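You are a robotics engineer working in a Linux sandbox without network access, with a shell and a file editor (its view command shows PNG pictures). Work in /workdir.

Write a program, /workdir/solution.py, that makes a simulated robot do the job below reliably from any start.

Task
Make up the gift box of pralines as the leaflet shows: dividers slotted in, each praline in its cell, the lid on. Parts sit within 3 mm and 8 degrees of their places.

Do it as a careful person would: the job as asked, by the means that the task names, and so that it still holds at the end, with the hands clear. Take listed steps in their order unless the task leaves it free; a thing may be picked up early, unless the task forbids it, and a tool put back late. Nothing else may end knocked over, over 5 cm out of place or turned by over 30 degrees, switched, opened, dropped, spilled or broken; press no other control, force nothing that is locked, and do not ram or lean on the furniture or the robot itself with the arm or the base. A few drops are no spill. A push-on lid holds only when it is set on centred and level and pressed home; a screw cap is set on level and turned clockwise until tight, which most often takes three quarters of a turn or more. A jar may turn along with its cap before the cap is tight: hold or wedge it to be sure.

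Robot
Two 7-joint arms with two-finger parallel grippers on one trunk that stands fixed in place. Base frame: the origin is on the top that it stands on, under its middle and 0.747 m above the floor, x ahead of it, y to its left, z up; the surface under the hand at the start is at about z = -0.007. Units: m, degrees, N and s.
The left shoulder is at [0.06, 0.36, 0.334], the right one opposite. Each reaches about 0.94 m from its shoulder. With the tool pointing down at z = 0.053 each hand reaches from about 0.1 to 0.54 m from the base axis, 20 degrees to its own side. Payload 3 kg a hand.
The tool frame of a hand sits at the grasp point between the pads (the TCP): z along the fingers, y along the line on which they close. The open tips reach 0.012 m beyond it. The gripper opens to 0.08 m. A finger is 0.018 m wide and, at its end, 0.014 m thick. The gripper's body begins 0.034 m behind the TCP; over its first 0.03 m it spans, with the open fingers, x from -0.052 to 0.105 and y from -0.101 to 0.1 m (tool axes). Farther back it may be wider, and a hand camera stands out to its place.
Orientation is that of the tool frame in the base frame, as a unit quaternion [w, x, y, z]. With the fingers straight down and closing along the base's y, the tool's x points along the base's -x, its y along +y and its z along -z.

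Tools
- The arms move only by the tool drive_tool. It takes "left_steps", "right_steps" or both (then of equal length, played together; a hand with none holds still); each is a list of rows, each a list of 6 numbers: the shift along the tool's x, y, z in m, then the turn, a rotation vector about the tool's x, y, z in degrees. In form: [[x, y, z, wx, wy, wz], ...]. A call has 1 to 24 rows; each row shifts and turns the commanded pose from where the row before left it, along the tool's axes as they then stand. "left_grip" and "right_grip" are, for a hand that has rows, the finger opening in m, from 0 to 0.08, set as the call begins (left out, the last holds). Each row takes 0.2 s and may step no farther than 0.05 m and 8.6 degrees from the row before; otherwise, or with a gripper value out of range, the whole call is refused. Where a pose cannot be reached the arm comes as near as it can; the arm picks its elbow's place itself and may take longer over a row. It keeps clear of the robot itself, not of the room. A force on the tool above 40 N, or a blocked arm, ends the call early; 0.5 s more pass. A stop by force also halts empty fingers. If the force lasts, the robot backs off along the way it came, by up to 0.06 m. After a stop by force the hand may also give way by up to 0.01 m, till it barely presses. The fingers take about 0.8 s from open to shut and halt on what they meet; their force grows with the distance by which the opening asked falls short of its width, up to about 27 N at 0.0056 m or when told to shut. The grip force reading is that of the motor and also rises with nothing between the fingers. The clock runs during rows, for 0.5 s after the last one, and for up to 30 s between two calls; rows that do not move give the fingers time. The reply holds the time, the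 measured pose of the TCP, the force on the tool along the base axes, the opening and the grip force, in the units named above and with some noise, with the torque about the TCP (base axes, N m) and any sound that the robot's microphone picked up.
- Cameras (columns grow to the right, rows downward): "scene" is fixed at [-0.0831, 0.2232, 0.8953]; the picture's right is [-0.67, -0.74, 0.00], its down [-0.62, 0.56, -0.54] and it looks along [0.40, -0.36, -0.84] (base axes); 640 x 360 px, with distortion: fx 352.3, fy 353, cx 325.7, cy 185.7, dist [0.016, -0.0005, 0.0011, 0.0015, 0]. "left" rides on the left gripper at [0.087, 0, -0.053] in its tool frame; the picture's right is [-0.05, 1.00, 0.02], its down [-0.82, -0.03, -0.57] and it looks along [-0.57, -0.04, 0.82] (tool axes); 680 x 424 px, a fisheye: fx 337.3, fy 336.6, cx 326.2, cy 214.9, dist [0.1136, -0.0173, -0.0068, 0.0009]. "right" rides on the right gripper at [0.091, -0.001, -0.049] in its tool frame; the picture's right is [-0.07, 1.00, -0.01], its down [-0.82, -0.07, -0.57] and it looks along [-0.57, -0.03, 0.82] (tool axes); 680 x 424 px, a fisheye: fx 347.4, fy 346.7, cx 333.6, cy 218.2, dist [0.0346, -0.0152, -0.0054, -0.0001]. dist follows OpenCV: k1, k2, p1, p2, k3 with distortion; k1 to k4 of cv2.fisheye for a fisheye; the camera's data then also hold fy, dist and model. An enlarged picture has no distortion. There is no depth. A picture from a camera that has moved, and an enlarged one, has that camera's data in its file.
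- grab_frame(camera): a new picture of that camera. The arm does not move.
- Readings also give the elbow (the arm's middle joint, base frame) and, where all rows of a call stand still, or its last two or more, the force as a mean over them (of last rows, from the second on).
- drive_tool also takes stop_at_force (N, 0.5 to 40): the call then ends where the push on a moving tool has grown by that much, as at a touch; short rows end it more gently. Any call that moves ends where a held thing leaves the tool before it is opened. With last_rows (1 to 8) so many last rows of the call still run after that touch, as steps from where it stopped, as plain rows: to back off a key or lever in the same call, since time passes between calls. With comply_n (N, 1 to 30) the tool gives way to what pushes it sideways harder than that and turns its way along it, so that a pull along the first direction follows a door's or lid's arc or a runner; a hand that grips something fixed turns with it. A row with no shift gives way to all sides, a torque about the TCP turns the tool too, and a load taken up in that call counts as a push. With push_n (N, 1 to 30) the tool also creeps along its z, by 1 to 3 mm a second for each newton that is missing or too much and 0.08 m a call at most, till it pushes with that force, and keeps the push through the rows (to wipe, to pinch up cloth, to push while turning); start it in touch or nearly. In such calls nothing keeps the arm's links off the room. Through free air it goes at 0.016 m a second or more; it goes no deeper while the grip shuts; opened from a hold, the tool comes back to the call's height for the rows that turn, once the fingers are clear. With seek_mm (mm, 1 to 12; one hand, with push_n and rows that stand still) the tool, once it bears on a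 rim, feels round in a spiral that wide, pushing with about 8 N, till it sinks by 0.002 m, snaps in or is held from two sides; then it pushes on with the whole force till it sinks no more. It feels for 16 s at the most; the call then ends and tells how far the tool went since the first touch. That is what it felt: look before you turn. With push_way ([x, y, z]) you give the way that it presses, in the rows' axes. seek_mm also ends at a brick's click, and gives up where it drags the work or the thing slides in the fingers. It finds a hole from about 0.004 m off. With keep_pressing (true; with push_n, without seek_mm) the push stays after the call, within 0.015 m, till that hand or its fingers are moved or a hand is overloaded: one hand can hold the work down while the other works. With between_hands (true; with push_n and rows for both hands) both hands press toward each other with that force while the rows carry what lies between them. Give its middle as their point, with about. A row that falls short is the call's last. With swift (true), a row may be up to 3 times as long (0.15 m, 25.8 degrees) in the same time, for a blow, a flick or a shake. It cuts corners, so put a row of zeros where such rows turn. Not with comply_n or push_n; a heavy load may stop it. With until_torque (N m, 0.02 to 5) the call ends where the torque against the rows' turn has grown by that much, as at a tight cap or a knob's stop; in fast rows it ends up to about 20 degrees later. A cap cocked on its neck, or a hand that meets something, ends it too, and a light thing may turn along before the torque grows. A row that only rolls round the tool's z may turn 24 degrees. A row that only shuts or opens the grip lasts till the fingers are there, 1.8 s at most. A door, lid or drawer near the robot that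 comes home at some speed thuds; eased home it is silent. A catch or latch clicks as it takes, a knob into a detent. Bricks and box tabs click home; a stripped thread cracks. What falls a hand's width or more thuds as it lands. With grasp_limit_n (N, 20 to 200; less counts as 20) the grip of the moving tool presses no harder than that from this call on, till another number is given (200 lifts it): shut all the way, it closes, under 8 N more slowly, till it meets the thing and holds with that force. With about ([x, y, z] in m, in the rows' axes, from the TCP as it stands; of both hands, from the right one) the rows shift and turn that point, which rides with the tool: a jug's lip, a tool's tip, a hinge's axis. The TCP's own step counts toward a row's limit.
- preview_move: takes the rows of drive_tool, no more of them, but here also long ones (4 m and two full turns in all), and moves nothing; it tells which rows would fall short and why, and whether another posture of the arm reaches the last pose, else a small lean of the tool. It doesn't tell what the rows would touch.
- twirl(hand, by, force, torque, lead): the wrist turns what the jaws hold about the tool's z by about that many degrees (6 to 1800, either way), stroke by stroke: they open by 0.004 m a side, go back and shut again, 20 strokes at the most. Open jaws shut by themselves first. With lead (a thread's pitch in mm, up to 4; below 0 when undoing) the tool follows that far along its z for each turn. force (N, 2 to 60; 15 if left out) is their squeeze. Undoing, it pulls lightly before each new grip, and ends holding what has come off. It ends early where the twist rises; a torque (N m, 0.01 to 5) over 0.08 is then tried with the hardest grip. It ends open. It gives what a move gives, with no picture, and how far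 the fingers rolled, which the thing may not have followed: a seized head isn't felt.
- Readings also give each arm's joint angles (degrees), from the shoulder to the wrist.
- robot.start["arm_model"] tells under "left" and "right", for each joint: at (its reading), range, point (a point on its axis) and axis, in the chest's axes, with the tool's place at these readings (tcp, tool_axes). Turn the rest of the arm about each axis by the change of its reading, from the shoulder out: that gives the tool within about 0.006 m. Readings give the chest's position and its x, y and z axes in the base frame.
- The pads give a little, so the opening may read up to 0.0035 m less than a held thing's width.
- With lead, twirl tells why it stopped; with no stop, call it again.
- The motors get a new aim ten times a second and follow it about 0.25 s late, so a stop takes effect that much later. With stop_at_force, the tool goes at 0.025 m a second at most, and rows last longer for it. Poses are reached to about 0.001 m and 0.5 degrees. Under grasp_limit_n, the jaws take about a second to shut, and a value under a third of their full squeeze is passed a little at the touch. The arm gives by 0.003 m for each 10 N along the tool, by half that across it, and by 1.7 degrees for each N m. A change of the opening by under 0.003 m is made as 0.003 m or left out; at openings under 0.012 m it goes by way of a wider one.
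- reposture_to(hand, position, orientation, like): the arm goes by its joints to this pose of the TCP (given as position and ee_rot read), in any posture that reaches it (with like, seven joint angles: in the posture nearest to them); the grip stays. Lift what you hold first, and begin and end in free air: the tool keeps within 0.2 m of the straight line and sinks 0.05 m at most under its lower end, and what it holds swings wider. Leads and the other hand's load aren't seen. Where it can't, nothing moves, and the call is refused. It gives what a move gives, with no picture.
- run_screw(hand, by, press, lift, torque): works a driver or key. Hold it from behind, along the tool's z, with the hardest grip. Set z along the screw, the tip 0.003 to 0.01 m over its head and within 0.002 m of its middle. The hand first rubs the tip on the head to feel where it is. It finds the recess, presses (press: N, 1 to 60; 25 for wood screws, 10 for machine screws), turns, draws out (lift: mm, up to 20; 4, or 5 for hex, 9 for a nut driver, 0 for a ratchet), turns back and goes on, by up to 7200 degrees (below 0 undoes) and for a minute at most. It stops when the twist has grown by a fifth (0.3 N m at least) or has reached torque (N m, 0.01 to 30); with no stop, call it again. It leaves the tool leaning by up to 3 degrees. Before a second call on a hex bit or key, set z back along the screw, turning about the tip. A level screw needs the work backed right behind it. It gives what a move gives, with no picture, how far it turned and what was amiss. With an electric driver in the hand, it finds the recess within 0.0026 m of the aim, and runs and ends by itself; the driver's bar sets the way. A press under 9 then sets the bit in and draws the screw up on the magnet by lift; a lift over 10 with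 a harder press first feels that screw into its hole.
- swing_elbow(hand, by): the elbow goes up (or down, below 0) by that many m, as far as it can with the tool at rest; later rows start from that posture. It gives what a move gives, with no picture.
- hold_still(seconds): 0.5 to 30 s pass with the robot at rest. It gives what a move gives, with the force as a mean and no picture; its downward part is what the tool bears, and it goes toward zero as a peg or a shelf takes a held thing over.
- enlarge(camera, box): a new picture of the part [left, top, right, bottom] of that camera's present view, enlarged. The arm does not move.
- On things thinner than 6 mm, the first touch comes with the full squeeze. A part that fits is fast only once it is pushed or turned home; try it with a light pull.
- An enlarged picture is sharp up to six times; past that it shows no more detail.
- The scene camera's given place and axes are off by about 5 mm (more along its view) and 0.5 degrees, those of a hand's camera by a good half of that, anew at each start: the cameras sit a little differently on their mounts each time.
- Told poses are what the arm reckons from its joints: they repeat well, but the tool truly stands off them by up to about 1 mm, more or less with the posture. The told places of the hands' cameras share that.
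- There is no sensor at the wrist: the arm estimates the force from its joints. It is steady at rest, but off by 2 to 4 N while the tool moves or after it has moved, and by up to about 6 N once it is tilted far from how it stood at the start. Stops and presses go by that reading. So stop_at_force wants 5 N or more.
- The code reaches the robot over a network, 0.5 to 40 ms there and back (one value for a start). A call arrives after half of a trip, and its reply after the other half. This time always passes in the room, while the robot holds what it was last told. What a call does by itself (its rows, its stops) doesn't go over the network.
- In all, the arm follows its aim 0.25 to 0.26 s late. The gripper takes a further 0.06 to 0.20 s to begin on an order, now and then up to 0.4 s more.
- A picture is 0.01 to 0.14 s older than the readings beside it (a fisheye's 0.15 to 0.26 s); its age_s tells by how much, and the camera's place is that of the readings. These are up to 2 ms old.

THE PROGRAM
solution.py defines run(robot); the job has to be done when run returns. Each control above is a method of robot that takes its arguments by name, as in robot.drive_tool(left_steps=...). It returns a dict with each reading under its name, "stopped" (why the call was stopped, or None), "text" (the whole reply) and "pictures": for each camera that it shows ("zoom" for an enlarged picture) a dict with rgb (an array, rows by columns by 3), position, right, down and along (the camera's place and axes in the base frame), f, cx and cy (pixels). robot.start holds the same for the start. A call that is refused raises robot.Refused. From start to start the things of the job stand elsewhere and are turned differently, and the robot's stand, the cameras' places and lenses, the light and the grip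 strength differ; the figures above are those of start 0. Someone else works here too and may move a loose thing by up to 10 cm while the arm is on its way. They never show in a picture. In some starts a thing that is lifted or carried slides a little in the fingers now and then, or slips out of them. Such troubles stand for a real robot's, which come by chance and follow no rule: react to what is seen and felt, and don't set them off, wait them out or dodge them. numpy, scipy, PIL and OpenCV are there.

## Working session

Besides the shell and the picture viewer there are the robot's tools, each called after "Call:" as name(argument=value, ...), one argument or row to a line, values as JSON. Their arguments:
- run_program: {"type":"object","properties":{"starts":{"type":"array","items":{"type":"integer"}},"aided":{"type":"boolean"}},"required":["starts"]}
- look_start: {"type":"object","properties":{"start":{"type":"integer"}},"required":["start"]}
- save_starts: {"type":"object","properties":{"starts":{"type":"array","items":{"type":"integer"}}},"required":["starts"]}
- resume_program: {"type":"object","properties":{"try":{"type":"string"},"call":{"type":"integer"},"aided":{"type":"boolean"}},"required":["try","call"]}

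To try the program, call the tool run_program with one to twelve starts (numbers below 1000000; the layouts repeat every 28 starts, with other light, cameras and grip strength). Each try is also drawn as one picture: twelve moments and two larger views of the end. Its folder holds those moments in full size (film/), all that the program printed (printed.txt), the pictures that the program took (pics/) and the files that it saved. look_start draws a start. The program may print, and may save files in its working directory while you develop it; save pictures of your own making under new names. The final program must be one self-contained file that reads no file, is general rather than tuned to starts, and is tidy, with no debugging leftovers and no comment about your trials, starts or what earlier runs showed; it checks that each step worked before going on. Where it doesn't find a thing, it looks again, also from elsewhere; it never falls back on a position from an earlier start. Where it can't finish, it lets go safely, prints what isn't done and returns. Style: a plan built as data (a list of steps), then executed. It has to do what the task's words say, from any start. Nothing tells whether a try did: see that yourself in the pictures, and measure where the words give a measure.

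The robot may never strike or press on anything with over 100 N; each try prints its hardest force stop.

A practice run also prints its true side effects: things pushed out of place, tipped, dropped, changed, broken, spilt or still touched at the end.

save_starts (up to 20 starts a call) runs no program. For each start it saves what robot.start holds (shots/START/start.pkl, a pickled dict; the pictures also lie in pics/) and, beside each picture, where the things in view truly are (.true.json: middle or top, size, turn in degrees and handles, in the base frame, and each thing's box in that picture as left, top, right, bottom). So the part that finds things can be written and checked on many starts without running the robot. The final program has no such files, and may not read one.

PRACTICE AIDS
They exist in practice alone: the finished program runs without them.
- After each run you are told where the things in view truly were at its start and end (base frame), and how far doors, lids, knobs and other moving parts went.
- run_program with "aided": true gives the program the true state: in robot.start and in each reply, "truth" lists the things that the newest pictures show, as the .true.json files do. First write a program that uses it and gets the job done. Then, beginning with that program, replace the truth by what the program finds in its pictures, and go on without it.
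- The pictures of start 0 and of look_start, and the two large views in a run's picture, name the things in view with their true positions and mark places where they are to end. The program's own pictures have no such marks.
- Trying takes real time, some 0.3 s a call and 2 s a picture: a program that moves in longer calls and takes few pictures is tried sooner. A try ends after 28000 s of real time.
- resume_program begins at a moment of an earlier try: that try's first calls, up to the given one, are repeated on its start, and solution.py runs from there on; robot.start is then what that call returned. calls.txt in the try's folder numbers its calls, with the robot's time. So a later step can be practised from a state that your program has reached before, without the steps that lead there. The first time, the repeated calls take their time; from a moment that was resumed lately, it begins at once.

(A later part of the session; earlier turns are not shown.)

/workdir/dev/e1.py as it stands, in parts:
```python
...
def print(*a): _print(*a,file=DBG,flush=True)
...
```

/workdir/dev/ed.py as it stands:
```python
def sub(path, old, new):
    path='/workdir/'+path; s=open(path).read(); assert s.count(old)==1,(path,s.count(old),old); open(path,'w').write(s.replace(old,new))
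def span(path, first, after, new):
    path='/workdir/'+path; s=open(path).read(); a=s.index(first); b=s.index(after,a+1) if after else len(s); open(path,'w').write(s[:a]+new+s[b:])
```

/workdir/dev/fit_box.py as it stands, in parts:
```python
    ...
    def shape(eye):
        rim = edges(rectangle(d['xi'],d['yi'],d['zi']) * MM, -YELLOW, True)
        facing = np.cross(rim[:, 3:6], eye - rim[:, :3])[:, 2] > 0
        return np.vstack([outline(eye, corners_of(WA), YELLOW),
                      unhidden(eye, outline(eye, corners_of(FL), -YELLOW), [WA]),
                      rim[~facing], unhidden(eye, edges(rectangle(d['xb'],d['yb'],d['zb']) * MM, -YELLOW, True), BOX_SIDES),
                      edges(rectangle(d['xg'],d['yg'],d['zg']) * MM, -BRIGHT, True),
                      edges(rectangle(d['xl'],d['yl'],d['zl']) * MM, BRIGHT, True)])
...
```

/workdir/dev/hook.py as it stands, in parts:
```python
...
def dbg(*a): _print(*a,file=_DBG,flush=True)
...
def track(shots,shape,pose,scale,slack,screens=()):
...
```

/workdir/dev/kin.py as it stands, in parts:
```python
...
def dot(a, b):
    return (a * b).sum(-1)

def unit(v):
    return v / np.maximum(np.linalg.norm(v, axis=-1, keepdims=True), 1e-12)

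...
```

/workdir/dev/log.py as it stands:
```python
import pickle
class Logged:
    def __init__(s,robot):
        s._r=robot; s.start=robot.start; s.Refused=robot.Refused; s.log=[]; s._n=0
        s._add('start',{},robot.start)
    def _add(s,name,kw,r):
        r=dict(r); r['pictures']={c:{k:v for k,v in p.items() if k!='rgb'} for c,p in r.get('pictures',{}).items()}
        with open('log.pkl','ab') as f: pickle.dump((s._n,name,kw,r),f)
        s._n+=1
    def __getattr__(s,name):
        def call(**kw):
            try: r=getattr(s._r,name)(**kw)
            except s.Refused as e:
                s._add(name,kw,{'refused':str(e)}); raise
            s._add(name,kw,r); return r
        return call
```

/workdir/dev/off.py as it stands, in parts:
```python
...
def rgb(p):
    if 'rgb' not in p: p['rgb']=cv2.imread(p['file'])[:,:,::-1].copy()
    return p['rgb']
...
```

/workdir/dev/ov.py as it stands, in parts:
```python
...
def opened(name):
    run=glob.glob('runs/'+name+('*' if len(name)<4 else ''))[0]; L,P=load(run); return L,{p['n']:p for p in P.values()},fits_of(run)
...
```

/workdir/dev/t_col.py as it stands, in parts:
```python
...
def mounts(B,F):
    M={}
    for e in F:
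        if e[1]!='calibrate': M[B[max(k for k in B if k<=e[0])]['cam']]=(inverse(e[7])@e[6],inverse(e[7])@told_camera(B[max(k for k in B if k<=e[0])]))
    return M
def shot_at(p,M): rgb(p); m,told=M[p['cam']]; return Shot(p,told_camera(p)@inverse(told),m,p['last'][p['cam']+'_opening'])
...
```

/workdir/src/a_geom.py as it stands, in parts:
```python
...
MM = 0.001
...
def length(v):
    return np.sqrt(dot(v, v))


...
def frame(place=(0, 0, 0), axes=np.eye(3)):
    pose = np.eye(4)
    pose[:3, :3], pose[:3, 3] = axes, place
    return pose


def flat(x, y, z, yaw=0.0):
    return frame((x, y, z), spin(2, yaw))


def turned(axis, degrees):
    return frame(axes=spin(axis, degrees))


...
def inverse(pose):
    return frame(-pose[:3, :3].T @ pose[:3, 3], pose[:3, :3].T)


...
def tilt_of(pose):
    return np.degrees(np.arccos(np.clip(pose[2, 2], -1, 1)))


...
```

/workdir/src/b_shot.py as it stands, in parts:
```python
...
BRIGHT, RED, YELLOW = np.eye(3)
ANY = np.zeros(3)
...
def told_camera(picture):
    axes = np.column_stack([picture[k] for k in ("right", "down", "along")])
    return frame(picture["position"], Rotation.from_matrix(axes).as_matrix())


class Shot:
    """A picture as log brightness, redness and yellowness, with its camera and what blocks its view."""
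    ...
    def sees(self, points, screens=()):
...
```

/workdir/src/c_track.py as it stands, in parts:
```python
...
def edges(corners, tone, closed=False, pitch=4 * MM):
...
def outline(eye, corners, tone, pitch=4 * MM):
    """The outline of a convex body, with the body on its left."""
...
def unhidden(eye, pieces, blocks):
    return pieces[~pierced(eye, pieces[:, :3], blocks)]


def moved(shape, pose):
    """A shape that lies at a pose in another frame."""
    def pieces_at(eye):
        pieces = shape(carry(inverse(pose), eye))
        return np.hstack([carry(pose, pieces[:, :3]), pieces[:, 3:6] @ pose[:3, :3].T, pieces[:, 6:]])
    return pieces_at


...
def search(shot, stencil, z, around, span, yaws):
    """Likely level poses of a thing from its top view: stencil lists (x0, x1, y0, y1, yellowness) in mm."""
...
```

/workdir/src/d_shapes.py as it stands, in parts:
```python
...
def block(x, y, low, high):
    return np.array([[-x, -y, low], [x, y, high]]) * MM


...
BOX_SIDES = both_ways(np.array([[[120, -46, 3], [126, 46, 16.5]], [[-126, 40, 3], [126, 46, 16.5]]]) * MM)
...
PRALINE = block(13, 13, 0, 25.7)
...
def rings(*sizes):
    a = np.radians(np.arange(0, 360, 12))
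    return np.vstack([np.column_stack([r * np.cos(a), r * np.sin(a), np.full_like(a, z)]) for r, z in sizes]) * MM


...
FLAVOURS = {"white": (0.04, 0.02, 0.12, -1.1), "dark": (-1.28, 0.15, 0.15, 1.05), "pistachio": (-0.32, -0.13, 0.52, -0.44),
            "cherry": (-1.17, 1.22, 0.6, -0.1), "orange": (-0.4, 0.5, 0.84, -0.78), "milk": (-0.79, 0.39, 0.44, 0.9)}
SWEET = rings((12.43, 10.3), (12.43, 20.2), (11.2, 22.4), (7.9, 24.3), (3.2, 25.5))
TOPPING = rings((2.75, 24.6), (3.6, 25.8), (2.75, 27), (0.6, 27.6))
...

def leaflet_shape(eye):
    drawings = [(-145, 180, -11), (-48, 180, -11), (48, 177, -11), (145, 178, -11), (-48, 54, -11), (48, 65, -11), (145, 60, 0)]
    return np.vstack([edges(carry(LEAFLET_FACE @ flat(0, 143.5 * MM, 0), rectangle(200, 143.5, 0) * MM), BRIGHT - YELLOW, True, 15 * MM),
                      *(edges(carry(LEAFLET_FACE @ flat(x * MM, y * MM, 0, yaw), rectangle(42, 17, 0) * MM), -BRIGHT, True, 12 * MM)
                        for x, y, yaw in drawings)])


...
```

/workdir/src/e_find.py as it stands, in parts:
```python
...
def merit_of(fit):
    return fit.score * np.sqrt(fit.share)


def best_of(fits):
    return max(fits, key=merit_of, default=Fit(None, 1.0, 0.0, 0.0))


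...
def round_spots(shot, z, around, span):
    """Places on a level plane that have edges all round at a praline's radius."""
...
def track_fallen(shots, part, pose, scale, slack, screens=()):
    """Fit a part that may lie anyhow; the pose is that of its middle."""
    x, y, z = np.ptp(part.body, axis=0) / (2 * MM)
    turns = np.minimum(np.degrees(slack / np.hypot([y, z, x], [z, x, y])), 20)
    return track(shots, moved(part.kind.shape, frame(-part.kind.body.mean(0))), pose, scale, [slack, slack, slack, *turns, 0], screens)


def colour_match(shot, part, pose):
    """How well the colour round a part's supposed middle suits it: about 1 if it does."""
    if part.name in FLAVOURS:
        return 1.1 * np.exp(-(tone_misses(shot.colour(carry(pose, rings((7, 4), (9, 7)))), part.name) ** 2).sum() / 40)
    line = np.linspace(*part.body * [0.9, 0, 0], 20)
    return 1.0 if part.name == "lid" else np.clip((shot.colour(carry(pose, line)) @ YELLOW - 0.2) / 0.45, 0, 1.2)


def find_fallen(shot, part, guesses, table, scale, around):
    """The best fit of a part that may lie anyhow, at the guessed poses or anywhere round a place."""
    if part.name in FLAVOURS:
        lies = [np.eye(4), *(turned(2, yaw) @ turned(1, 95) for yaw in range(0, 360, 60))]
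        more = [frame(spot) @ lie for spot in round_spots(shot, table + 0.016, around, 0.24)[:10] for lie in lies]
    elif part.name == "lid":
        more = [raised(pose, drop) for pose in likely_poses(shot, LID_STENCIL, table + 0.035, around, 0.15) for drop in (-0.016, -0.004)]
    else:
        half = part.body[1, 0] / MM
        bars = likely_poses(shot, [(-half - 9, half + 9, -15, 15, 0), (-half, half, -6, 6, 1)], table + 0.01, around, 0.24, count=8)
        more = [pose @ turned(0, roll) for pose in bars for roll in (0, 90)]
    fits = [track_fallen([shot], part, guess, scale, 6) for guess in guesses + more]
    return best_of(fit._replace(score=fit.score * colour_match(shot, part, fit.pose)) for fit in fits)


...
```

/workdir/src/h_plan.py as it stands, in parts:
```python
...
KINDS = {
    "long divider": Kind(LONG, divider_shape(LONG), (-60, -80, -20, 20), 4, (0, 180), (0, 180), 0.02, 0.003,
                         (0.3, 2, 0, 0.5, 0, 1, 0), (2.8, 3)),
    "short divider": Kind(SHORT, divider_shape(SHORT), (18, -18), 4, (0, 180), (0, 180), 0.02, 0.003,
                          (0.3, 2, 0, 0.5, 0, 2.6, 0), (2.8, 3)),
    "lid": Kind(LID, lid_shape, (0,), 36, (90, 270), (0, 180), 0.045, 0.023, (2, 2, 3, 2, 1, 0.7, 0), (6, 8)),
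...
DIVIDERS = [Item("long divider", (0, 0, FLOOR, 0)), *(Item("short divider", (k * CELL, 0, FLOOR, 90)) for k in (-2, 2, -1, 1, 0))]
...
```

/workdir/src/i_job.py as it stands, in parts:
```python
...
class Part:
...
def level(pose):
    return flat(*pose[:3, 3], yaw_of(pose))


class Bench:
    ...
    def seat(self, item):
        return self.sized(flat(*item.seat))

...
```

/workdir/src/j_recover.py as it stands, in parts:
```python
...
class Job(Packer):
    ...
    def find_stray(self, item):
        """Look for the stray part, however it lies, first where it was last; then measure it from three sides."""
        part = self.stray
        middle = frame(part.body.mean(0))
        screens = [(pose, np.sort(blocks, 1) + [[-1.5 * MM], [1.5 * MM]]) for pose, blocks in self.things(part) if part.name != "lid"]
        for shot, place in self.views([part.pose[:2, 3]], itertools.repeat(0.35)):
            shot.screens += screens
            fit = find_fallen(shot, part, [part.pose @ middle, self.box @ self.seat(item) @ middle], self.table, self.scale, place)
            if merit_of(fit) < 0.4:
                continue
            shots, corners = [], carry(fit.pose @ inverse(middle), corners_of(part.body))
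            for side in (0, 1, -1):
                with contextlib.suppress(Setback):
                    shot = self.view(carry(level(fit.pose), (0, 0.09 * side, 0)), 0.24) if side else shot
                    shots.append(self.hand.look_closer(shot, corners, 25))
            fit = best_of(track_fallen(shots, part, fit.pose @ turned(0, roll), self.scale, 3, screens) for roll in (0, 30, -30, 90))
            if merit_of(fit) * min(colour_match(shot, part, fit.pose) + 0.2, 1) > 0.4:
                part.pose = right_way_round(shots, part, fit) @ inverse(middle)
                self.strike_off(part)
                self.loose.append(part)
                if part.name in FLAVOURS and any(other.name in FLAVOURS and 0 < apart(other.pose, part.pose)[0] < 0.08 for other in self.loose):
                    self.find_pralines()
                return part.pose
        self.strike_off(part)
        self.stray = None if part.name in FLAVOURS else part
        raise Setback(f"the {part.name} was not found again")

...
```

```bash
cd /workdir; sed -n '/^def outline/,/^def likeliest/p' src/c_track.py | grep -v '^\s*$' | head -75; cat > dev/t_lie.py <<'E'
"""offline stray finder on run 040"""
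from t_col import *
import lib
L,B,F=opened('040_start32'); M=mounts(B,F); m=re.search(r'scale (\S+) table (\S+)',open('runs/040_start32/dbg.txt').read()); S,Z=map(float,m.groups())
CASES=[('white',76,180,(243,119,18)),('white',212,285,(238,-91,17)),('dark',349,476,(317,166,17)),('dark',530,1561,(317,166,17)),('pistachio',1584,1770,(218,94,17)),('pistachio',1922,2013,(355,32,13)),
 ('cherry',2049,2063,(223,-161,17)),('cherry',2153,2169,(323,-35,13)),('orange',2250,2385,(240,34,18)),('orange',2407,2421,(427,105,13)),('milk',2465,2492,(200,56,17)),('milk',2736,2751,(329,-10,12))]
def screens_at(n,p):
    box=level([e for e in F if e[0]<=n and e[1] in('see_box','find_box')][-1][5][0]); T=[(box,BOX_SIDES*S)]+[(box@flat(*np.array(i.seat[:3])*S,i.seat[3]),np.array([KINDS[i.name].body])*S) for i in DIVIDERS]; seen=[]
    for k in range(n+12,n-12,-1):
        for t in (L[k][3].get('truth') or [] if isinstance(L[k][3],dict) else []):
            c=np.array(t['centre'])
            if t['name'].endswith(' praline') and c[2]<.02 and all(length(c-q)>.02 for q in seen+[p]): seen.append(c)
    if n>1900: seen.append(np.array([.218,.094,.017]))
    T+=[(frame(c-[0,0,.0134]),np.array([PRALINE])*S) for c in seen]
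    return box,[(pose,np.sort(b,1)+[[-1.5*MM],[1.5*MM]]) for pose,b in T]
def shrunk(p,k):
    rgb(p); q=dict(p); q['rgb']=cv2.resize(p['rgb'],None,fx=1/k,fy=1/k,interpolation=cv2.INTER_AREA); k=p['rgb'].shape[1]/q['rgb'].shape[1]
    q.update(f=p['f']/k,fy=p.get('fy',p['f'])/k,cx=(p['cx']+.5)/k-.5,cy=(p['cy']+.5)/k-.5); m,told=M[p['cam']]; return Shot(q,told_camera(p)@inverse(told),m,.08)
def verifications():
    for name,a,b,p in CASES:
        p=np.array(p)/1e3
        for n in sorted({e[0] for e in F if e[1]=='find_stray' and a<=e[0]<=b}):
            e=[e for e in F if e[0]==n and e[1]=='find_stray'][0]; ks=[k for k in sorted(B) if k<=n and L[k][1]=='enlarge'][-3:]
            yield name,n,p,e[2],ks
def wide_views():
    firsts={max(k for k in B if k<v[4][0]) for v in verifications()}
    for name,a,b,p in CASES:
        for n in sorted(B):
            if a<=n<=b and L[n][1]=='grab_frame' and .31<B[n]['position'][2]<.38: yield name,n,np.array(p)/1e3
def ver(v):
    name,n,p,guess,ks=v; part=Part(name,np.eye(4),S); _,sc=screens_at(n,p); shots=[shrunk(B[k],2.2) for k in ks]
    f=best_of(track_fallen(shots,part,guess@turned(0,roll),S,3,sc) for roll in(0,30,-30,90))
    return name,length(f.pose[:3,3]-p)<.004,length(guess[:3,3]-p)<.015,merit_of(f),colour_match(shot_at(B[ks[-1]-1],M),part,f.pose),n
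if __name__=='__main__':
    V=list(verifications()); R=Pool(2).map(ver,V)
    for name in FLAVOURS:
        print(name,'TRUE',*['%.2f*%.1f'%r[3:5] for r in R if r[0]==name and r[1]],'NEAR',*['%.2f*%.1f'%r[3:5] for r in R if r[0]==name and r[2] and not r[1]],'FALSE',*['%.2f*%.1f'%r[3:5] for r in sorted(R,key=lambda r:-r[3]) if r[0]==name and not r[1] and not r[2]][:6])
E
time python dev/t_lie.py 2>&1 | head -c 2500
```

```text
def outline(eye, corners, tone, pitch=4 * MM):
    """The outline of a convex body, with the body on its left."""
    along = unit(corners.mean(0) - eye)
    right = unit(np.cross(along, [0.31, 0.95, 0.02]))
    sight = corners - eye
    view = np.column_stack([sight @ right, sight @ np.cross(along, right)]) / np.maximum(sight @ along, MM)[:, None]
    order = cv2.convexHull(1000 * view.astype(np.float32), clockwise=True, returnPoints=False)[:, 0]
    return edges(corners[order], tone, True, pitch)
def rectangle(x, y, z):
    return np.array([[x, y, z], [-x, y, z], [-x, -y, z], [x, -y, z]])
def corners_of(block):
    return np.array(list(itertools.product(*np.transpose(block))))
def unhidden(eye, pieces, blocks):
    return pieces[~pierced(eye, pieces[:, :3], blocks)]
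def moved(shape, pose):
    """A shape that lies at a pose in another frame."""
    def pieces_at(eye):
        pieces = shape(carry(inverse(pose), eye))
        return np.hstack([carry(pose, pieces[:, :3]), pieces[:, 3:6] @ pose[:3, :3].T, pieces[:, 6:]])
    return pieces_at
def toned(steps, tones):
    """How far steps in tone go the expected way; where none is expected, any way counts."""
    return np.where(tones.any(-1), dot(steps, tones), 0.7 * length(steps))
class Trace:
    """Pieces of edge as a shot shows them, in pixels, and how they flow as their shape moves."""
    def __init__(self, shot, pieces, placed):
        points, self.shot, self.tones = pieces[:, :3], shot, pieces[:, 6:].astype(np.float32)
        self.middles = shot.pixels(placed(points))
        self.runs = 10 * (shot.pixels(placed(points + 0.1 * pieces[:, 3:6])) - self.middles)
        self.normals = unit(self.runs[:, ::-1] * [1, -1])
        self.flow = 100 * np.stack([shot.pixels(placed(points, 0.01 * e)) - self.middles for e in np.eye(7)], 1)
        self.span = np.sqrt(dot(self.flow, self.flow).sum(1).mean())
    def merits(self, moves, spread):
        """How well each move lays the pieces on edges, in a picture blurred to suit the moves' spread."""
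        some = np.random.default_rng(0).permutation(len(self.middles))[:200]
        width = max(0.8, 0.12 * spread * self.span)
        soft = cv2.GaussianBlur(self.shot.tones, (0, 0), 0.7 * width)
        places = self.middles[some] + np.tensordot(moves, self.flow[some], (1, 1))
        left, right = (cv2.remap(soft, np.float32(places + k * self.normals[some]), None, cv2.INTER_LINEAR, borderMode=cv2.BORDER_REPLICATE)
                       for k in (width, -width))
        step = toned(left - right, self.tones[some])
        return (step / (np.abs(step) + 0.15)).mean(1)
    def profiles(self, reach=10):
        """Across each piece: its flow, the edge strength (0 but at its peaks) and the peaks' offsets."""
        across = np.arange(-reach - 2, reach + 3)
        grid = self.middles[:, None] + across[:, None] * self.normals[:, None]
        colour = sum(self.shot.sample(grid + k * self.runs[:, None], self.shot.smooth) for k in (-0.375, -0.125, 0.125, 0.375)) / 4
        slope = ((colour[:, 2:] - colour[:, :-2]) / (cv2.GaussianBlur(colour, (17, 1), 4)[:, 1:-1] + 25)) @ TONES
        step = toned(slope, self.tones[:, None])
        before, here, after = step[:, :-2], step[:, 1:-1], step[:, 2:]
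        peak = (here > before) & (here >= after) & (here > 0)
        offsets = across[2:-2] + np.where(peak, 0.5 * (after - before) / np.maximum(2 * here - before - after, 1e-6), 0)
        return dot(self.flow, self.normals[:, None]), np.where(peak, here ** 2 / (here ** 2 + 0.05 ** 2), 0), offsets
def likeliest_move(traces):
white TRUE 0.67*1.1 0.68*1.1 0.56*1.1 0.65*1.1 0.56*1.1 0.63*1.1 0.67*1.1 0.31*1.1 0.80*1.0 NEAR FALSE 0.37*1.0 0.22*0.7
dark TRUE 0.44*1.1 0.35*1.1 0.42*1.0 0.40*1.0 0.32*1.0 0.37*0.9 NEAR 0.32*1.1 0.31*1.1 0.36*1.1 0.27*1.0 0.33*1.1 FALSE 0.40*1.0 0.33*0.7 0.30*0.7 0.30*0.7 0.29*0.8 0.29*0.7
pistachio TRUE 0.54*1.1 0.59*1.1 0.54*1.1 0.35*1.1 0.48*1.1 0.41*1.1 0.80*1.1 NEAR FALSE 0.23*0.8 0.21*0.9 0.20*0.9 0.20*0.7 0.18*0.7 0.13*0.7
cherry TRUE 0.61*1.0 0.65*1.0 NEAR FALSE
orange TRUE 0.37*0.8 0.64*1.0 0.64*1.0 0.62*1.0 0.59*1.0 0.60*1.0 0.58*1.0 0.60*0.9 0.75*1.1 NEAR FALSE
milk TRUE 0.34*1.1 0.67*1.1 0.72*1.1 NEAR FALSE
real	0m29.622s
user	0m47.328s
sys	0m7.949s
```

```bash
cd /workdir; sed -n '/^def edges/,/^def outline/p' src/c_track.py | head -14; grep -A5 '^def rings' src/*.py | cut -d- -f2- | cut -c1-170; cat > dev/z.py <<'E'
from t_lie import *
def lying(flavour,mode):
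    light=FLAVOURS[flavour][0]>-1; cup=rings((12.4,.8),(13.5,10.4)); tone=BRIGHT if light else RED if flavour=='cherry' else -BRIGHT
    rim=edges(rings((13.3,10.4)),tone,True)
    def shape(eye):
        near=rim[dot(unit(rim[:,:2]),unit(eye-rim[:,:3])[:,:2])>.25]
        return np.vstack([unhidden(eye,outline(eye,cup,ANY),[block(12.5,12.5,10,24)]),unhidden(eye,outline(eye,SWEET,ANY if mode==1 else tone),[block(13,13,0,11)]),near]+[near]*(mode==3))
    return shape
def ver(v):
    name,n,p,guess,ks=v; part=Part(name,np.eye(4),S); _,sc=screens_at(n,p); shots=[shrunk(B[k],2.2) for k in ks]; out=[]
    for mode in(0,1,2):
        if mode: part.kind=part.kind._replace(shape=lying(name,mode))
        fs=[track_fallen(shots,part,frame(guess[:3,3])@turned(2,y)@turned(1,88),S,3,sc) for y in range(0,360,45)]
        f=best_of(fs); g=best_of(g for g in fs if g.pose[:3,2]@f.pose[:3,2]<.8)
        out.append((length(f.pose[:3,3]-p)<.004,merit_of(f),merit_of(g),np.degrees(np.arctan2(f.pose[1,2],f.pose[0,2]))))
    return name,length(guess[:3,3]-p)<.015,out
if __name__=='__main__':
    V=[v for v in verifications() if v[1] in(90,105,236,249,285,1601,1613,1665,2267,2282,1679,2492) or v[0]=='dark' and (v[1]<1150 and v[3][1,3]>-.1 and v[3][1,3]<.25)]; R=Pool(2).map(ver,V)
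    for v,r in zip(V,R): print(v[1],r[0][:2],'near' if r[1] else '',*['%s%.2f/%.2f@%.0f'%('-+'[int(o[0])],*o[1:]) for o in r[2]])
E
time python dev/z.py 2>&1 | head -c 3000
```

```text
def edges(corners, tone, closed=False, pitch=4 * MM):
    corners = np.asarray(corners, float)
    pieces = []
    for a, b in zip(corners, np.roll(corners, -1, 0) if closed else corners[1:]):
        count = max(1, round(length(b - a) / pitch))
        middles = a + np.outer((np.arange(count) + 0.5) / count, b - a)
        pieces.append(np.hstack([middles, np.tile(np.r_[(b - a) / count, tone], (count, 1))]))
    return np.vstack(pieces)


def outline(eye, corners, tone, pitch=4 * MM):
src/d_shapes.py:def rings(*sizes):
    a = np.radians(np.arange(0, 360, 12))
    return np.vstack([np.column_stack([r * np.cos(a), r * np.sin(a), np.full_like(a, z)]) for r, z in sizes]) * MM


# A flavour's tones against the white of the fingers, then its topping's brightness against the rest.
90 wh near +0.66/0.34@-126 +0.77/0.45@-126 +0.76/0.42@-126
105 wh near +0.67/0.35@-126 +0.82/0.42@-126 +0.81/0.37@-126
236 wh near +0.39/0.37@-132 +0.42/0.39@48 +0.35/0.32@-173
249 wh  -0.34/0.16@14 -0.35/0.34@3 -0.35/0.34@79
285 wh near +0.38/0.37@-6 +0.39/0.38@-142 +0.40/0.39@7
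364 da  -0.18/0.18@-36 -0.22/0.21@-12 -0.22/0.22@-100
376 da  -0.40/0.23@-122 -0.46/0.39@56 -0.36/0.32@-122
389 da  -0.29/0.22@57 -0.32/0.26@57 -0.30/0.20@57
418 da near +0.33/0.32@-41 +0.63/0.48@-122 +0.57/0.37@-121
446 da  -0.28/0.27@-40 -0.34/0.30@146 -0.30/0.28@145
550 da near +0.43/0.31@-120 +0.68/0.47@-122 +0.62/0.39@-122
576 da  -0.17/0.12@-94 -0.20/0.13@-97 -0.18/0.13@-118
588 da  -0.25/0.25@0 -0.31/0.30@142 -0.27/0.25@179
678 da  -0.31/0.28@-90 -0.35/0.27@-91 -0.27/0.26@-88
690 da near +0.31/0.31@-8 +0.65/0.42@-122 +0.54/0.34@-122
703 da  -0.21/0.20@144 -0.31/0.30@-32 -0.30/0.28@63
732 da near -0.36/0.33@-114 +0.57/0.49@-121 +0.53/0.39@-121
821 da  -0.29/0.25@90 -0.31/0.27@90 -0.31/0.23@90
834 da near +0.36/0.31@-125 +0.66/0.40@-122 +0.56/0.36@-122
846 da  -0.29/0.23@58 -0.39/0.33@-123 -0.37/0.35@-123
880 da  -0.30/0.27@172 -0.32/0.32@171 -0.29/0.29@-8
994 da  -0.30/0.26@-90 -0.35/0.27@-90 -0.33/0.28@-90
1006 da near -0.33/0.29@149 +0.66/0.47@-122 +0.58/0.34@-122
1019 da  -0.31/0.22@145 -0.34/0.28@138 -0.24/0.21@-44
1048 da near +0.40/0.34@-126 +0.66/0.49@-122 +0.59/0.41@-122
1135 da  -0.26/0.25@57 -0.32/0.31@-33 -0.35/0.26@-31
1147 da near +0.34/0.33@-35 +0.68/0.46@-122 +0.61/0.37@-123
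1601 pi near +0.55/0.33@56 +0.73/0.38@55 +0.74/0.33@55
1613 pi near +0.57/0.38@55 +0.75/0.41@55 +0.76/0.37@55
1665 pi near +0.47/0.41@54 +0.63/0.35@55 +0.62/0.40@55
1679 pi  -0.21/0.20@-178 -0.29/0.27@-177 -0.28/0.18@-177
2267 or near +0.59/0.38@56 +0.67/0.50@56 +0.46/0.40@59
2282 or near +0.65/0.35@57 +0.66/0.44@56 +0.62/0.37@56
2492 mi near +0.34/0.33@126 +0.42/0.40@1 +0.32/0.31@180
real	0m37.194s
user	1m1.591s
sys	0m5.543s
```

```bash
cd /workdir/dev; python - <<'E'
from ed import *
sub('src/d_shapes.py','''def leaflet_shape(eye):''','''def tumbled_shape(flavour):
    """A praline that lies anyhow, on any ground: its outlines, and the cup's rim where it crosses the sweet."""
    cup = rings((12.4, 0.8), (13.5, 10.4))
    rim = edges(rings((13.3, 10.4)), {"cherry": RED, "dark": -BRIGHT}.get(flavour, BRIGHT), True)

    def shape(eye):
        pieces = [unhidden(eye, outline(eye, cup, ANY), [block(11, 11, 11, 24)]),
                  unhidden(eye, outline(eye, SWEET, ANY), [block(13, 13, 0, 11)]),
                  rim[dot(unit(rim[:, :2]), unit(eye - rim[:, :3])[:, :2]) > 0.25]]
        return np.vstack(pieces + [outline(eye, TOPPING, ANY)[::2]] * bool(flavour != "cherry" and unit(eye)[2] > 0.7))
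    return shape


def leaflet_shape(eye):''')
sub('src/e_find.py','''    return track(shots, moved(part.kind.shape, frame(''','''    shape = tumbled_shape(part.name) if part.name in FLAVOURS else part.kind.shape
    return track(shots, moved(shape, frame(''')
sub('src/e_find.py','''def colour_match(''','''def lies_at(part, pose):
    """The ways in which a part may lie whose middle is thought to be at a pose."""
    if part.name in FLAVOURS:
        return [frame(pose[:3, 3]), *(flat(*pose[:3, 3], yaw) @ turned(1, 88) for yaw in range(0, 360, 45))]
    return [pose @ turned(0, roll) for roll in (0, 90, 30, -30)]


def colour_match(''')
sub('src/e_find.py','return 1.1 * np.exp(','return 0.85 * np.exp(')
span('src/e_find.py','        lies = [np.eye(4)','    elif part.name == "lid"','''        spots = [frame(spot) for spot in round_spots(shot, table + 0.016, around, 0.24)]
        more = [lie for spot in sorted(spots, key=lambda spot: -colour_match(shot, part, spot))[:8] for lie in lies_at(part, spot)]
''')
sub('src/e_find.py','[pose @ turned(0, roll) for pose in bars for roll in (0, 90)]','[lie for pose in bars for lie in lies_at(part, pose)[:2]]')
sub('src/j_recover.py','track_fallen(shots, part, fit.pose @ turned(0, roll), self.scale, 3, screens) for roll in (0, 30, -30, 90))','track_fallen(shots, part, lie, self.scale, 3, screens) for lie in lies_at(part, fit.pose))')
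sub('src/j_recover.py','corners, 25)','corners, 110)')
E
cd ..; cat > dev/z.py <<'E'
from t_lie import *
def wide(v):
    name,n,p=v; part=Part(name,np.eye(4),S); box,sc=screens_at(n,p); sh=shot_at(B[n],M); around=sh.eye[:2]+0; vis=sh.sees(p[None]+[0,0,.012])[0] and np.abs(p[:2]-around).max()<.22; sh.screens+=sc
    t=time.process_time(); sp=round_spots(sh,Z+.016,around,.24); d=length(sp[:,:2]-p[:2]) if len(sp) else np.ones(1)
    cm=np.array([colour_match(sh,part,frame(s)) for s in sp] or [0])
    f=find_fallen(sh,part,[],Z,S,around); ok=f.pose is not None and length(f.pose[:2,3]-p[:2])<.008
    return name,vis,ok,merit_of(f),'%d(%s):%s%.2f'%(n,'%d,%d'%(d.argmin(),(cm>cm[d.argmin()]).sum()) if d.min()<.01 else 'x','-+'[int(ok)],merit_of(f)),time.process_time()-t
def ver(v):
    name,n,p,guess,ks=v; part=Part(name,np.eye(4),S); _,sc=screens_at(n,p); shots=[shrunk(B[k],2.2) for k in ks]
    f=best_of(track_fallen(shots,part,lie,S,3,sc) for lie in lies_at(part,guess))
    return '%d%s:%.2f t%.0f e%.1f'%(n,name[:2],merit_of(f),tilt_of(f.pose),length(f.pose[:3,3]-p)*1e3)
if __name__=='__main__':
    V=[v for v in wide_views() if not 950<v[1]<1561]; R=Pool(2).map(wide,V)
    for name in FLAVOURS: print(name,*[r[4] for r in R if r[0]==name and r[1]],'FALSE',np.sort([r[3] for r in R if r[0]==name and not r[2]])[::-1][:8].round(2))
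    print('cpu',np.mean([r[5] for r in R]))
    print(*Pool(2).map(ver,[v for v in verifications() if v[1] in(236,285,2013,2063,2169,2421,2492,2751,550,418,90)]))
E
time python dev/z.py 2>&1 | head -c 3000
```

```text
white 81(0,0):+0.79 96(1,2):+0.70 111(1,0):+0.78 126(1,0):+0.77 141(0,0):+0.77 156(1,0):+0.78 171(1,0):+0.78 219(3,1):+0.55 276(2,2):+0.66 FALSE [0.61 0.45]
dark 355(3,0):+0.69 367(x):-0.62 409(3,0):+0.62 541(2,0):-0.58 681(x):-0.61 723(3,0):+0.59 825(4,0):-0.58 866(3,0):+0.57 FALSE [0.62 0.61 0.58 0.58 0.57 0.56 0.55 0.55]
pistachio 1592(0,0):+0.68 1604(5,0):+0.64 1619(1,0):+0.76 1635(1,0):+0.76 1655(5,0):+0.64 1928(2,0):+0.72 1941(5,0):+0.68 2003(3,0):+0.73 FALSE [0.65 0.5  0.48 0.46 0.45 0.41 0.39 0.38]
cherry 2054(0,0):+0.64 2159(0,0):+0.68 FALSE []
orange 2257(0,0):+0.63 2272(3,0):+0.58 2290(0,0):+0.65 2305(0,0):+0.63 2320(1,0):+0.63 2339(1,0):+0.62 2354(1,0):+0.66 2372(1,0):+0.65 2412(0,1):+0.77 FALSE []
milk 2470(0,0):+0.64 2483(2,0):+0.72 2742(4,1):+0.72 FALSE []
cpu 2.626702749192308
90wh:0.77 t79 e0.7 236wh:0.69 t1 e1.2 285wh:0.69 t1 e0.6 418da:0.63 t98 e1.3 550da:0.70 t97 e1.3 2013pi:0.71 t1 e0.5 2063ch:0.69 t5 e1.8 2169ch:0.62 t5 e1.6 2421or:0.68 t1 e0.5 2492mi:0.66 t1 e0.9 2751mi:0.75 t1 e1.6
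real	1m51.899s
user	2m58.425s
sys	0m38.715s
```

```bash
cd /workdir; wc -l src/*.py; cat mk.sh; cat src/j_recover.py
```

```text
   95 src/a_geom.py
   81 src/b_shot.py
  156 src/c_track.py
  137 src/d_shapes.py
  131 src/e_find.py
  189 src/f_arm.py
  133 src/g_hand.py
   37 src/h_plan.py
  435 src/i_job.py
  210 src/j_recover.py
 1604 total
cd /workdir; cat src/*.py > solution.py; if [ "$1" != final ]; then cat dev/log.py dev/hook.py >> solution.py; fi; python -m pyflakes solution.py 2>/dev/null; python -c "import ast;ast.parse(open('solution.py').read())"
# ---------------------------------------------------------------- making up for setbacks

# Ways to hold a divider, as (share of the distance to its end, lean); the first leave most room for the other hand.
END_WAYS = [(-1, -17), (1, 40), (-1, -8), (-1, 0), (1, 25), *itertools.product((1, -0.7, 0.7, -0.35, 0.35, 0), (0, 22))]
# Ways to right a praline, as (turn of the hand, its lean as it takes it, its lean as it sets it down).
RIGHTING_WAYS = [(0, 45, -20), (180, -20, 45), (180, -10, 50), (0, 33, -24), (180, 0, 52), (0, 0, 0)]


def end_holds(part, tips, ways):
    end = min(part.body[1, 0] - 0.007, 0.09)
    return [turned(2, turn) @ hold(share * end, tips, lean) for share, lean in ways for turn in (0, 180)]


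class Job(Packer):
    def bare_spots(self, part):
        """Level poses on the open table that leave room round a part and lie near the box, the best first."""
        spots = np.array([flat(x, y, self.table, yaw) for x in np.arange(0.26, 0.53, 0.02)
                          for y in np.arange(-0.44, 0.45, 0.02) for yaw in range(0, 360, 20) if np.hypot(x, y) < 0.57])
        lines = spots[:, None, :3, 3] + np.linspace(*part.body[:, :1], 9) * spots[:, None, :3, 0]
        berths = [(other.pose, [TRAY_BERTH]) for other in self.loose if other.name in FLAVOURS] + [(self.leaflet.pose, [LEAFLET_BERTH])]
        room = np.min([room.clearance(lines) for room in (self.room(self.hand), Room(self.hand.side, REST, self.table, berths))], (0, 2))
        reach = length(spots[:, :3, 3] - SHOULDER * MIRROR[self.hand.side])
        cost = 0.05 * length(spots[:, :2, 3] - [0.38, self.box[1, 3]]) + np.maximum(reach - 0.7, 0) - np.minimum(room - part.body[1, 1], 0.05)
        return spots[np.argsort(cost)[np.arange(100) + np.arange(100) ** 2 // 20]]

    def come_down(self, tool, part):
        """Go down to a pose over the table, and on to a touch unless the part is frail."""
        self.hand.move(raised(tool, 0.025))
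        self.hand.move(raised(tool, 0 if part.name in FLAVOURS else -0.004), pace=0.004, stop_at_force=6)

    def set_down(self):
        """Stand what the hand holds on the open table. A divider first settles between loose fingers."""
        hand = self.hand
        tools = self.bare_spots(hand.held) @ hand.grasp
        self.come_down(tools[self.go_over(tools, RISE, 0.1)], hand.held)
        if hand.opening < 0.005:
            hand.grip(hand.opening + 0.0035)
            hand.grip(0)
        self.let_go()

    def find_stray(self, item):
        """Look for the stray part, however it lies, first where it was last; then measure it from three sides."""
        part = self.stray
        middle = frame(part.body.mean(0))
        screens = [(pose, np.sort(blocks, 1) + [[-1.5 * MM], [1.5 * MM]]) for pose, blocks in self.things(part) if part.name != "lid"]
        for shot, place in self.views([part.pose[:2, 3]], itertools.repeat(0.35)):
            shot.screens += screens
            fit = find_fallen(shot, part, [part.pose @ middle, self.box @ self.seat(item) @ middle], self.table, self.scale, place)
            if merit_of(fit) < 0.4:
                continue
            shots, corners = [], carry(fit.pose @ inverse(middle), corners_of(part.body))
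            for side in (0, 1, -1):
                with contextlib.suppress(Setback):
                    shot = self.view(carry(level(fit.pose), (0, 0.09 * side, 0)), 0.24) if side else shot
                    shots.append(self.hand.look_closer(shot, corners, 110))
            fit = best_of(track_fallen(shots, part, lie, self.scale, 3, screens) for lie in lies_at(part, fit.pose))
            if merit_of(fit) * min(colour_match(shot, part, fit.pose) + 0.2, 1) > 0.4:
                part.pose = right_way_round(shots, part, fit) @ inverse(middle)
                self.strike_off(part)
                self.loose.append(part)
                if part.name in FLAVOURS and any(other.name in FLAVOURS and 0 < apart(other.pose, part.pose)[0] < 0.08 for other in self.loose):
                    self.find_pralines()
                return part.pose
        self.strike_off(part)
        self.stray = None if part.name in FLAVOURS else part
        raise Setback(f"the {part.name} was not found again")

    def take_fallen(self, foot, holds):
        """Take the stray part in the first handy hold that leaves room for the fingers, and tell its number."""
        part = self.stray
        gape = part.kind.gape * self.scale
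        fingers = np.mgrid[-1:1:7j, -1:1:17j, 0:1:2j].T * [0.009, gape / 2 + 0.014, 0.01]
        clearance = Room(self.hand.side, REST, self.table, self.things(part)).clearance
        roomy = [k for k, grasp in enumerate(holds) if clearance(carry(foot @ grasp, fingers)).min() > 0.001]
        k = roomy[self.send_over([foot @ holds[k] for k in roomy], RISE, 0.6)]
        self.hand.grip(gape)
        self.come_down(foot @ holds[k], part)
        self.close_on(part, holds[k])
        self.hand.in_hand = inverse(foot @ holds[k]) @ part.pose
        self.hand.move(raised(self.hand.aim, RISE), pace=0.01)
        return k

    def hand_over(self):
        """Hold a divider upright by its edges, for the other hand to take it by its faces, if it can get there."""
        giver, taker, part = self.hand, self.other(self.hand), self.hand.held
        holds, options = end_holds(part, 4 * MM, END_WAYS[:2]), []
        for place in itertools.product((0.3, 0.42), (-0.1, 0.1), (0.22, 0.34), range(0, 360, 30)):
            cost, posture, _ = self.handiest(giver, [flat(*place) @ inverse(giver.in_hand)], 0)
            if posture is not None:
                options.append((cost + self.handiest(taker, flat(*place) @ holds, RISE, beside=posture)[0], posture))
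        if not any(cost < 18 and giver.travel(posture, self.room(giver)) for cost, posture in sorted(options, key=lambda option: option[0])[:4]):
            return
        meeting, self.hand = giver.pose @ giver.in_hand, taker
        taker.grip(0.026)
        grasp = holds[self.go_over(meeting @ holds, RISE)]
        taker.move(raised(meeting @ grasp, 0.025), meeting @ grasp, pace=0.005)
        part.pose = meeting
        self.close_on(part, grasp)
        giver.held = None
        giver.grip(0.03)
        giver.move(giver.aim @ frame((0, 0, -RISE)), pace=0.01)
        giver.travel(REST, self.room(giver, taker.posture))

    def right_divider(self):
        part = self.stray
        ridge = flat(*carry(part.pose, part.body.mean(0)), yaw_of(part.pose)) @ turned(1, -np.degrees(np.arcsin(part.pose[2, 0])))
        lie = inverse(ridge) @ part.pose
        foot = ridge @ frame((0, 0, carry(lie, corners_of(part.body))[:, 2].min()))
        part.pose = ridge @ turned(0, -90 * np.sign(lie[1, 2])) @ frame(-part.body.mean(0))
        self.take_fallen(foot, end_holds(part, 0, END_WAYS))
        if self.hand.opening > 0.011:
            self.hand_over()
        elif lie[2, 2] < 0:
            self.hand.grasp = turned(0, 18) @ self.hand.grasp
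        self.set_down()

    def right_praline(self):
        """Turn a praline that lies on its side so far up that it drops onto its foot."""
        part = self.stray
        foot = raised(level(part.pose @ frame((0, 0, 0.02 * self.scale)) @ turned(1, -90)), -0.013)
        turn, _, lean = RIGHTING_WAYS[self.take_fallen(foot, [turned(2, turn) @ hold(0, 0.006, lean) for turn, lean, _ in RIGHTING_WAYS])]
        grasp = turned(2, turn) @ hold(0, 0, lean)
        lowest = carry(grasp @ self.hand.in_hand, np.vstack([SWEET, rings((12.4, 0))]) * self.scale)[:, 2].min()
        self.hand.grasp = raised(grasp, 0.001 - lowest)
        self.set_down()

    def draw_back(self):
        self.hand.pause()
        with contextlib.suppress(Setback):
            if self.hand.held and self.hand.is_holding():
                self.hand.move(raised(self.hand.aim, np.clip(self.table + 0.09 - self.hand.aim[2, 3], 0, RISE)), pace=0.01)
            else:
                self.let_go()

    def empty_hands(self):
        for hand in self.hands:
            if hand.held:
                self.take_up(hand)
                self.set_down()

    def find_anew(self, name):
        if name not in FLAVOURS:
            return self.find_lid() if name == "lid" else self.find_dividers()
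        self.find_pralines()
        if all(part.name != name for part in self.loose):
            self.stray = Part(name, flat(*self.tray, self.table), self.scale)

    def recover(self, item, keep_hold):
        """After a setback, look anew at what an item needs, and right what has fallen over."""
        self.draw_back()
        holder = self.hand
        if holder.held and tilt_of(holder.held.pose) < 25 and (keep_hold or self.box_lost):
            with contextlib.suppress(Setback):
                if self.box_lost:
                    self.find_box()
                return self.take_up(holder)
        self.empty_hands()
        if self.box_lost:
            self.find_box()
        if self.stray is None:
            self.find_anew(item.name)
        for _ in range(4):
            if self.stray is None or tilt_of(self.find_stray(item)) < 25 or item.name == "lid":
                return
            (self.right_praline if item.name in FLAVOURS else self.right_divider)()
        raise Setback(f"the {item.name} does not stand up")

    def put(self, item, upset=False):
        for attempt in range(8):
            try:
                if upset:
                    self.recover(item, keep_hold=attempt % 2)
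                if not self.hand.held:
                    self.pick(item)
                self.place(item)
                if self.check(item, 0.2 * attempt):
                    return
                upset = False
            except Setback as setback:
                print(f"Setback with the {item.name}: {setback}.")
                upset = True
        raise Setback(f"the {item.name} could not be put in its place")

    def look_over(self, item):
        """See that a praline has not been jogged out of its place since it was put in, or put it back."""
        self.done.remove(item)
        self.stray = part = Part(item.name, self.box @ self.seat(item), self.scale)
        self.loose.append(part)
        try:
            self.send_over([part.pose @ turned(2, turn) @ self.holds(part.kind, lean)[0] for lean in LEANS for turn in part.kind.seat_turns], RISE, 0.2)
            if self.check(item, 0.3):
                return
            upset = False
        except Setback:
            upset = True
        self.put(item, upset)


def run(robot):
    job, plan = Job(robot), make_plan()
    try:
        job.survey()
        for action, item in plan:
            getattr(job, action)(item)
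    except Setback as setback:
        left = [item.name for action, item in plan if action == "put" and item not in job.done]
        print(f"Stopped, as {setback}. Not done: {', '.join(left)}.")
        for ending in (job.draw_back, job.empty_hands, job.let_go):
            with contextlib.suppress(Setback):
                ending()
```

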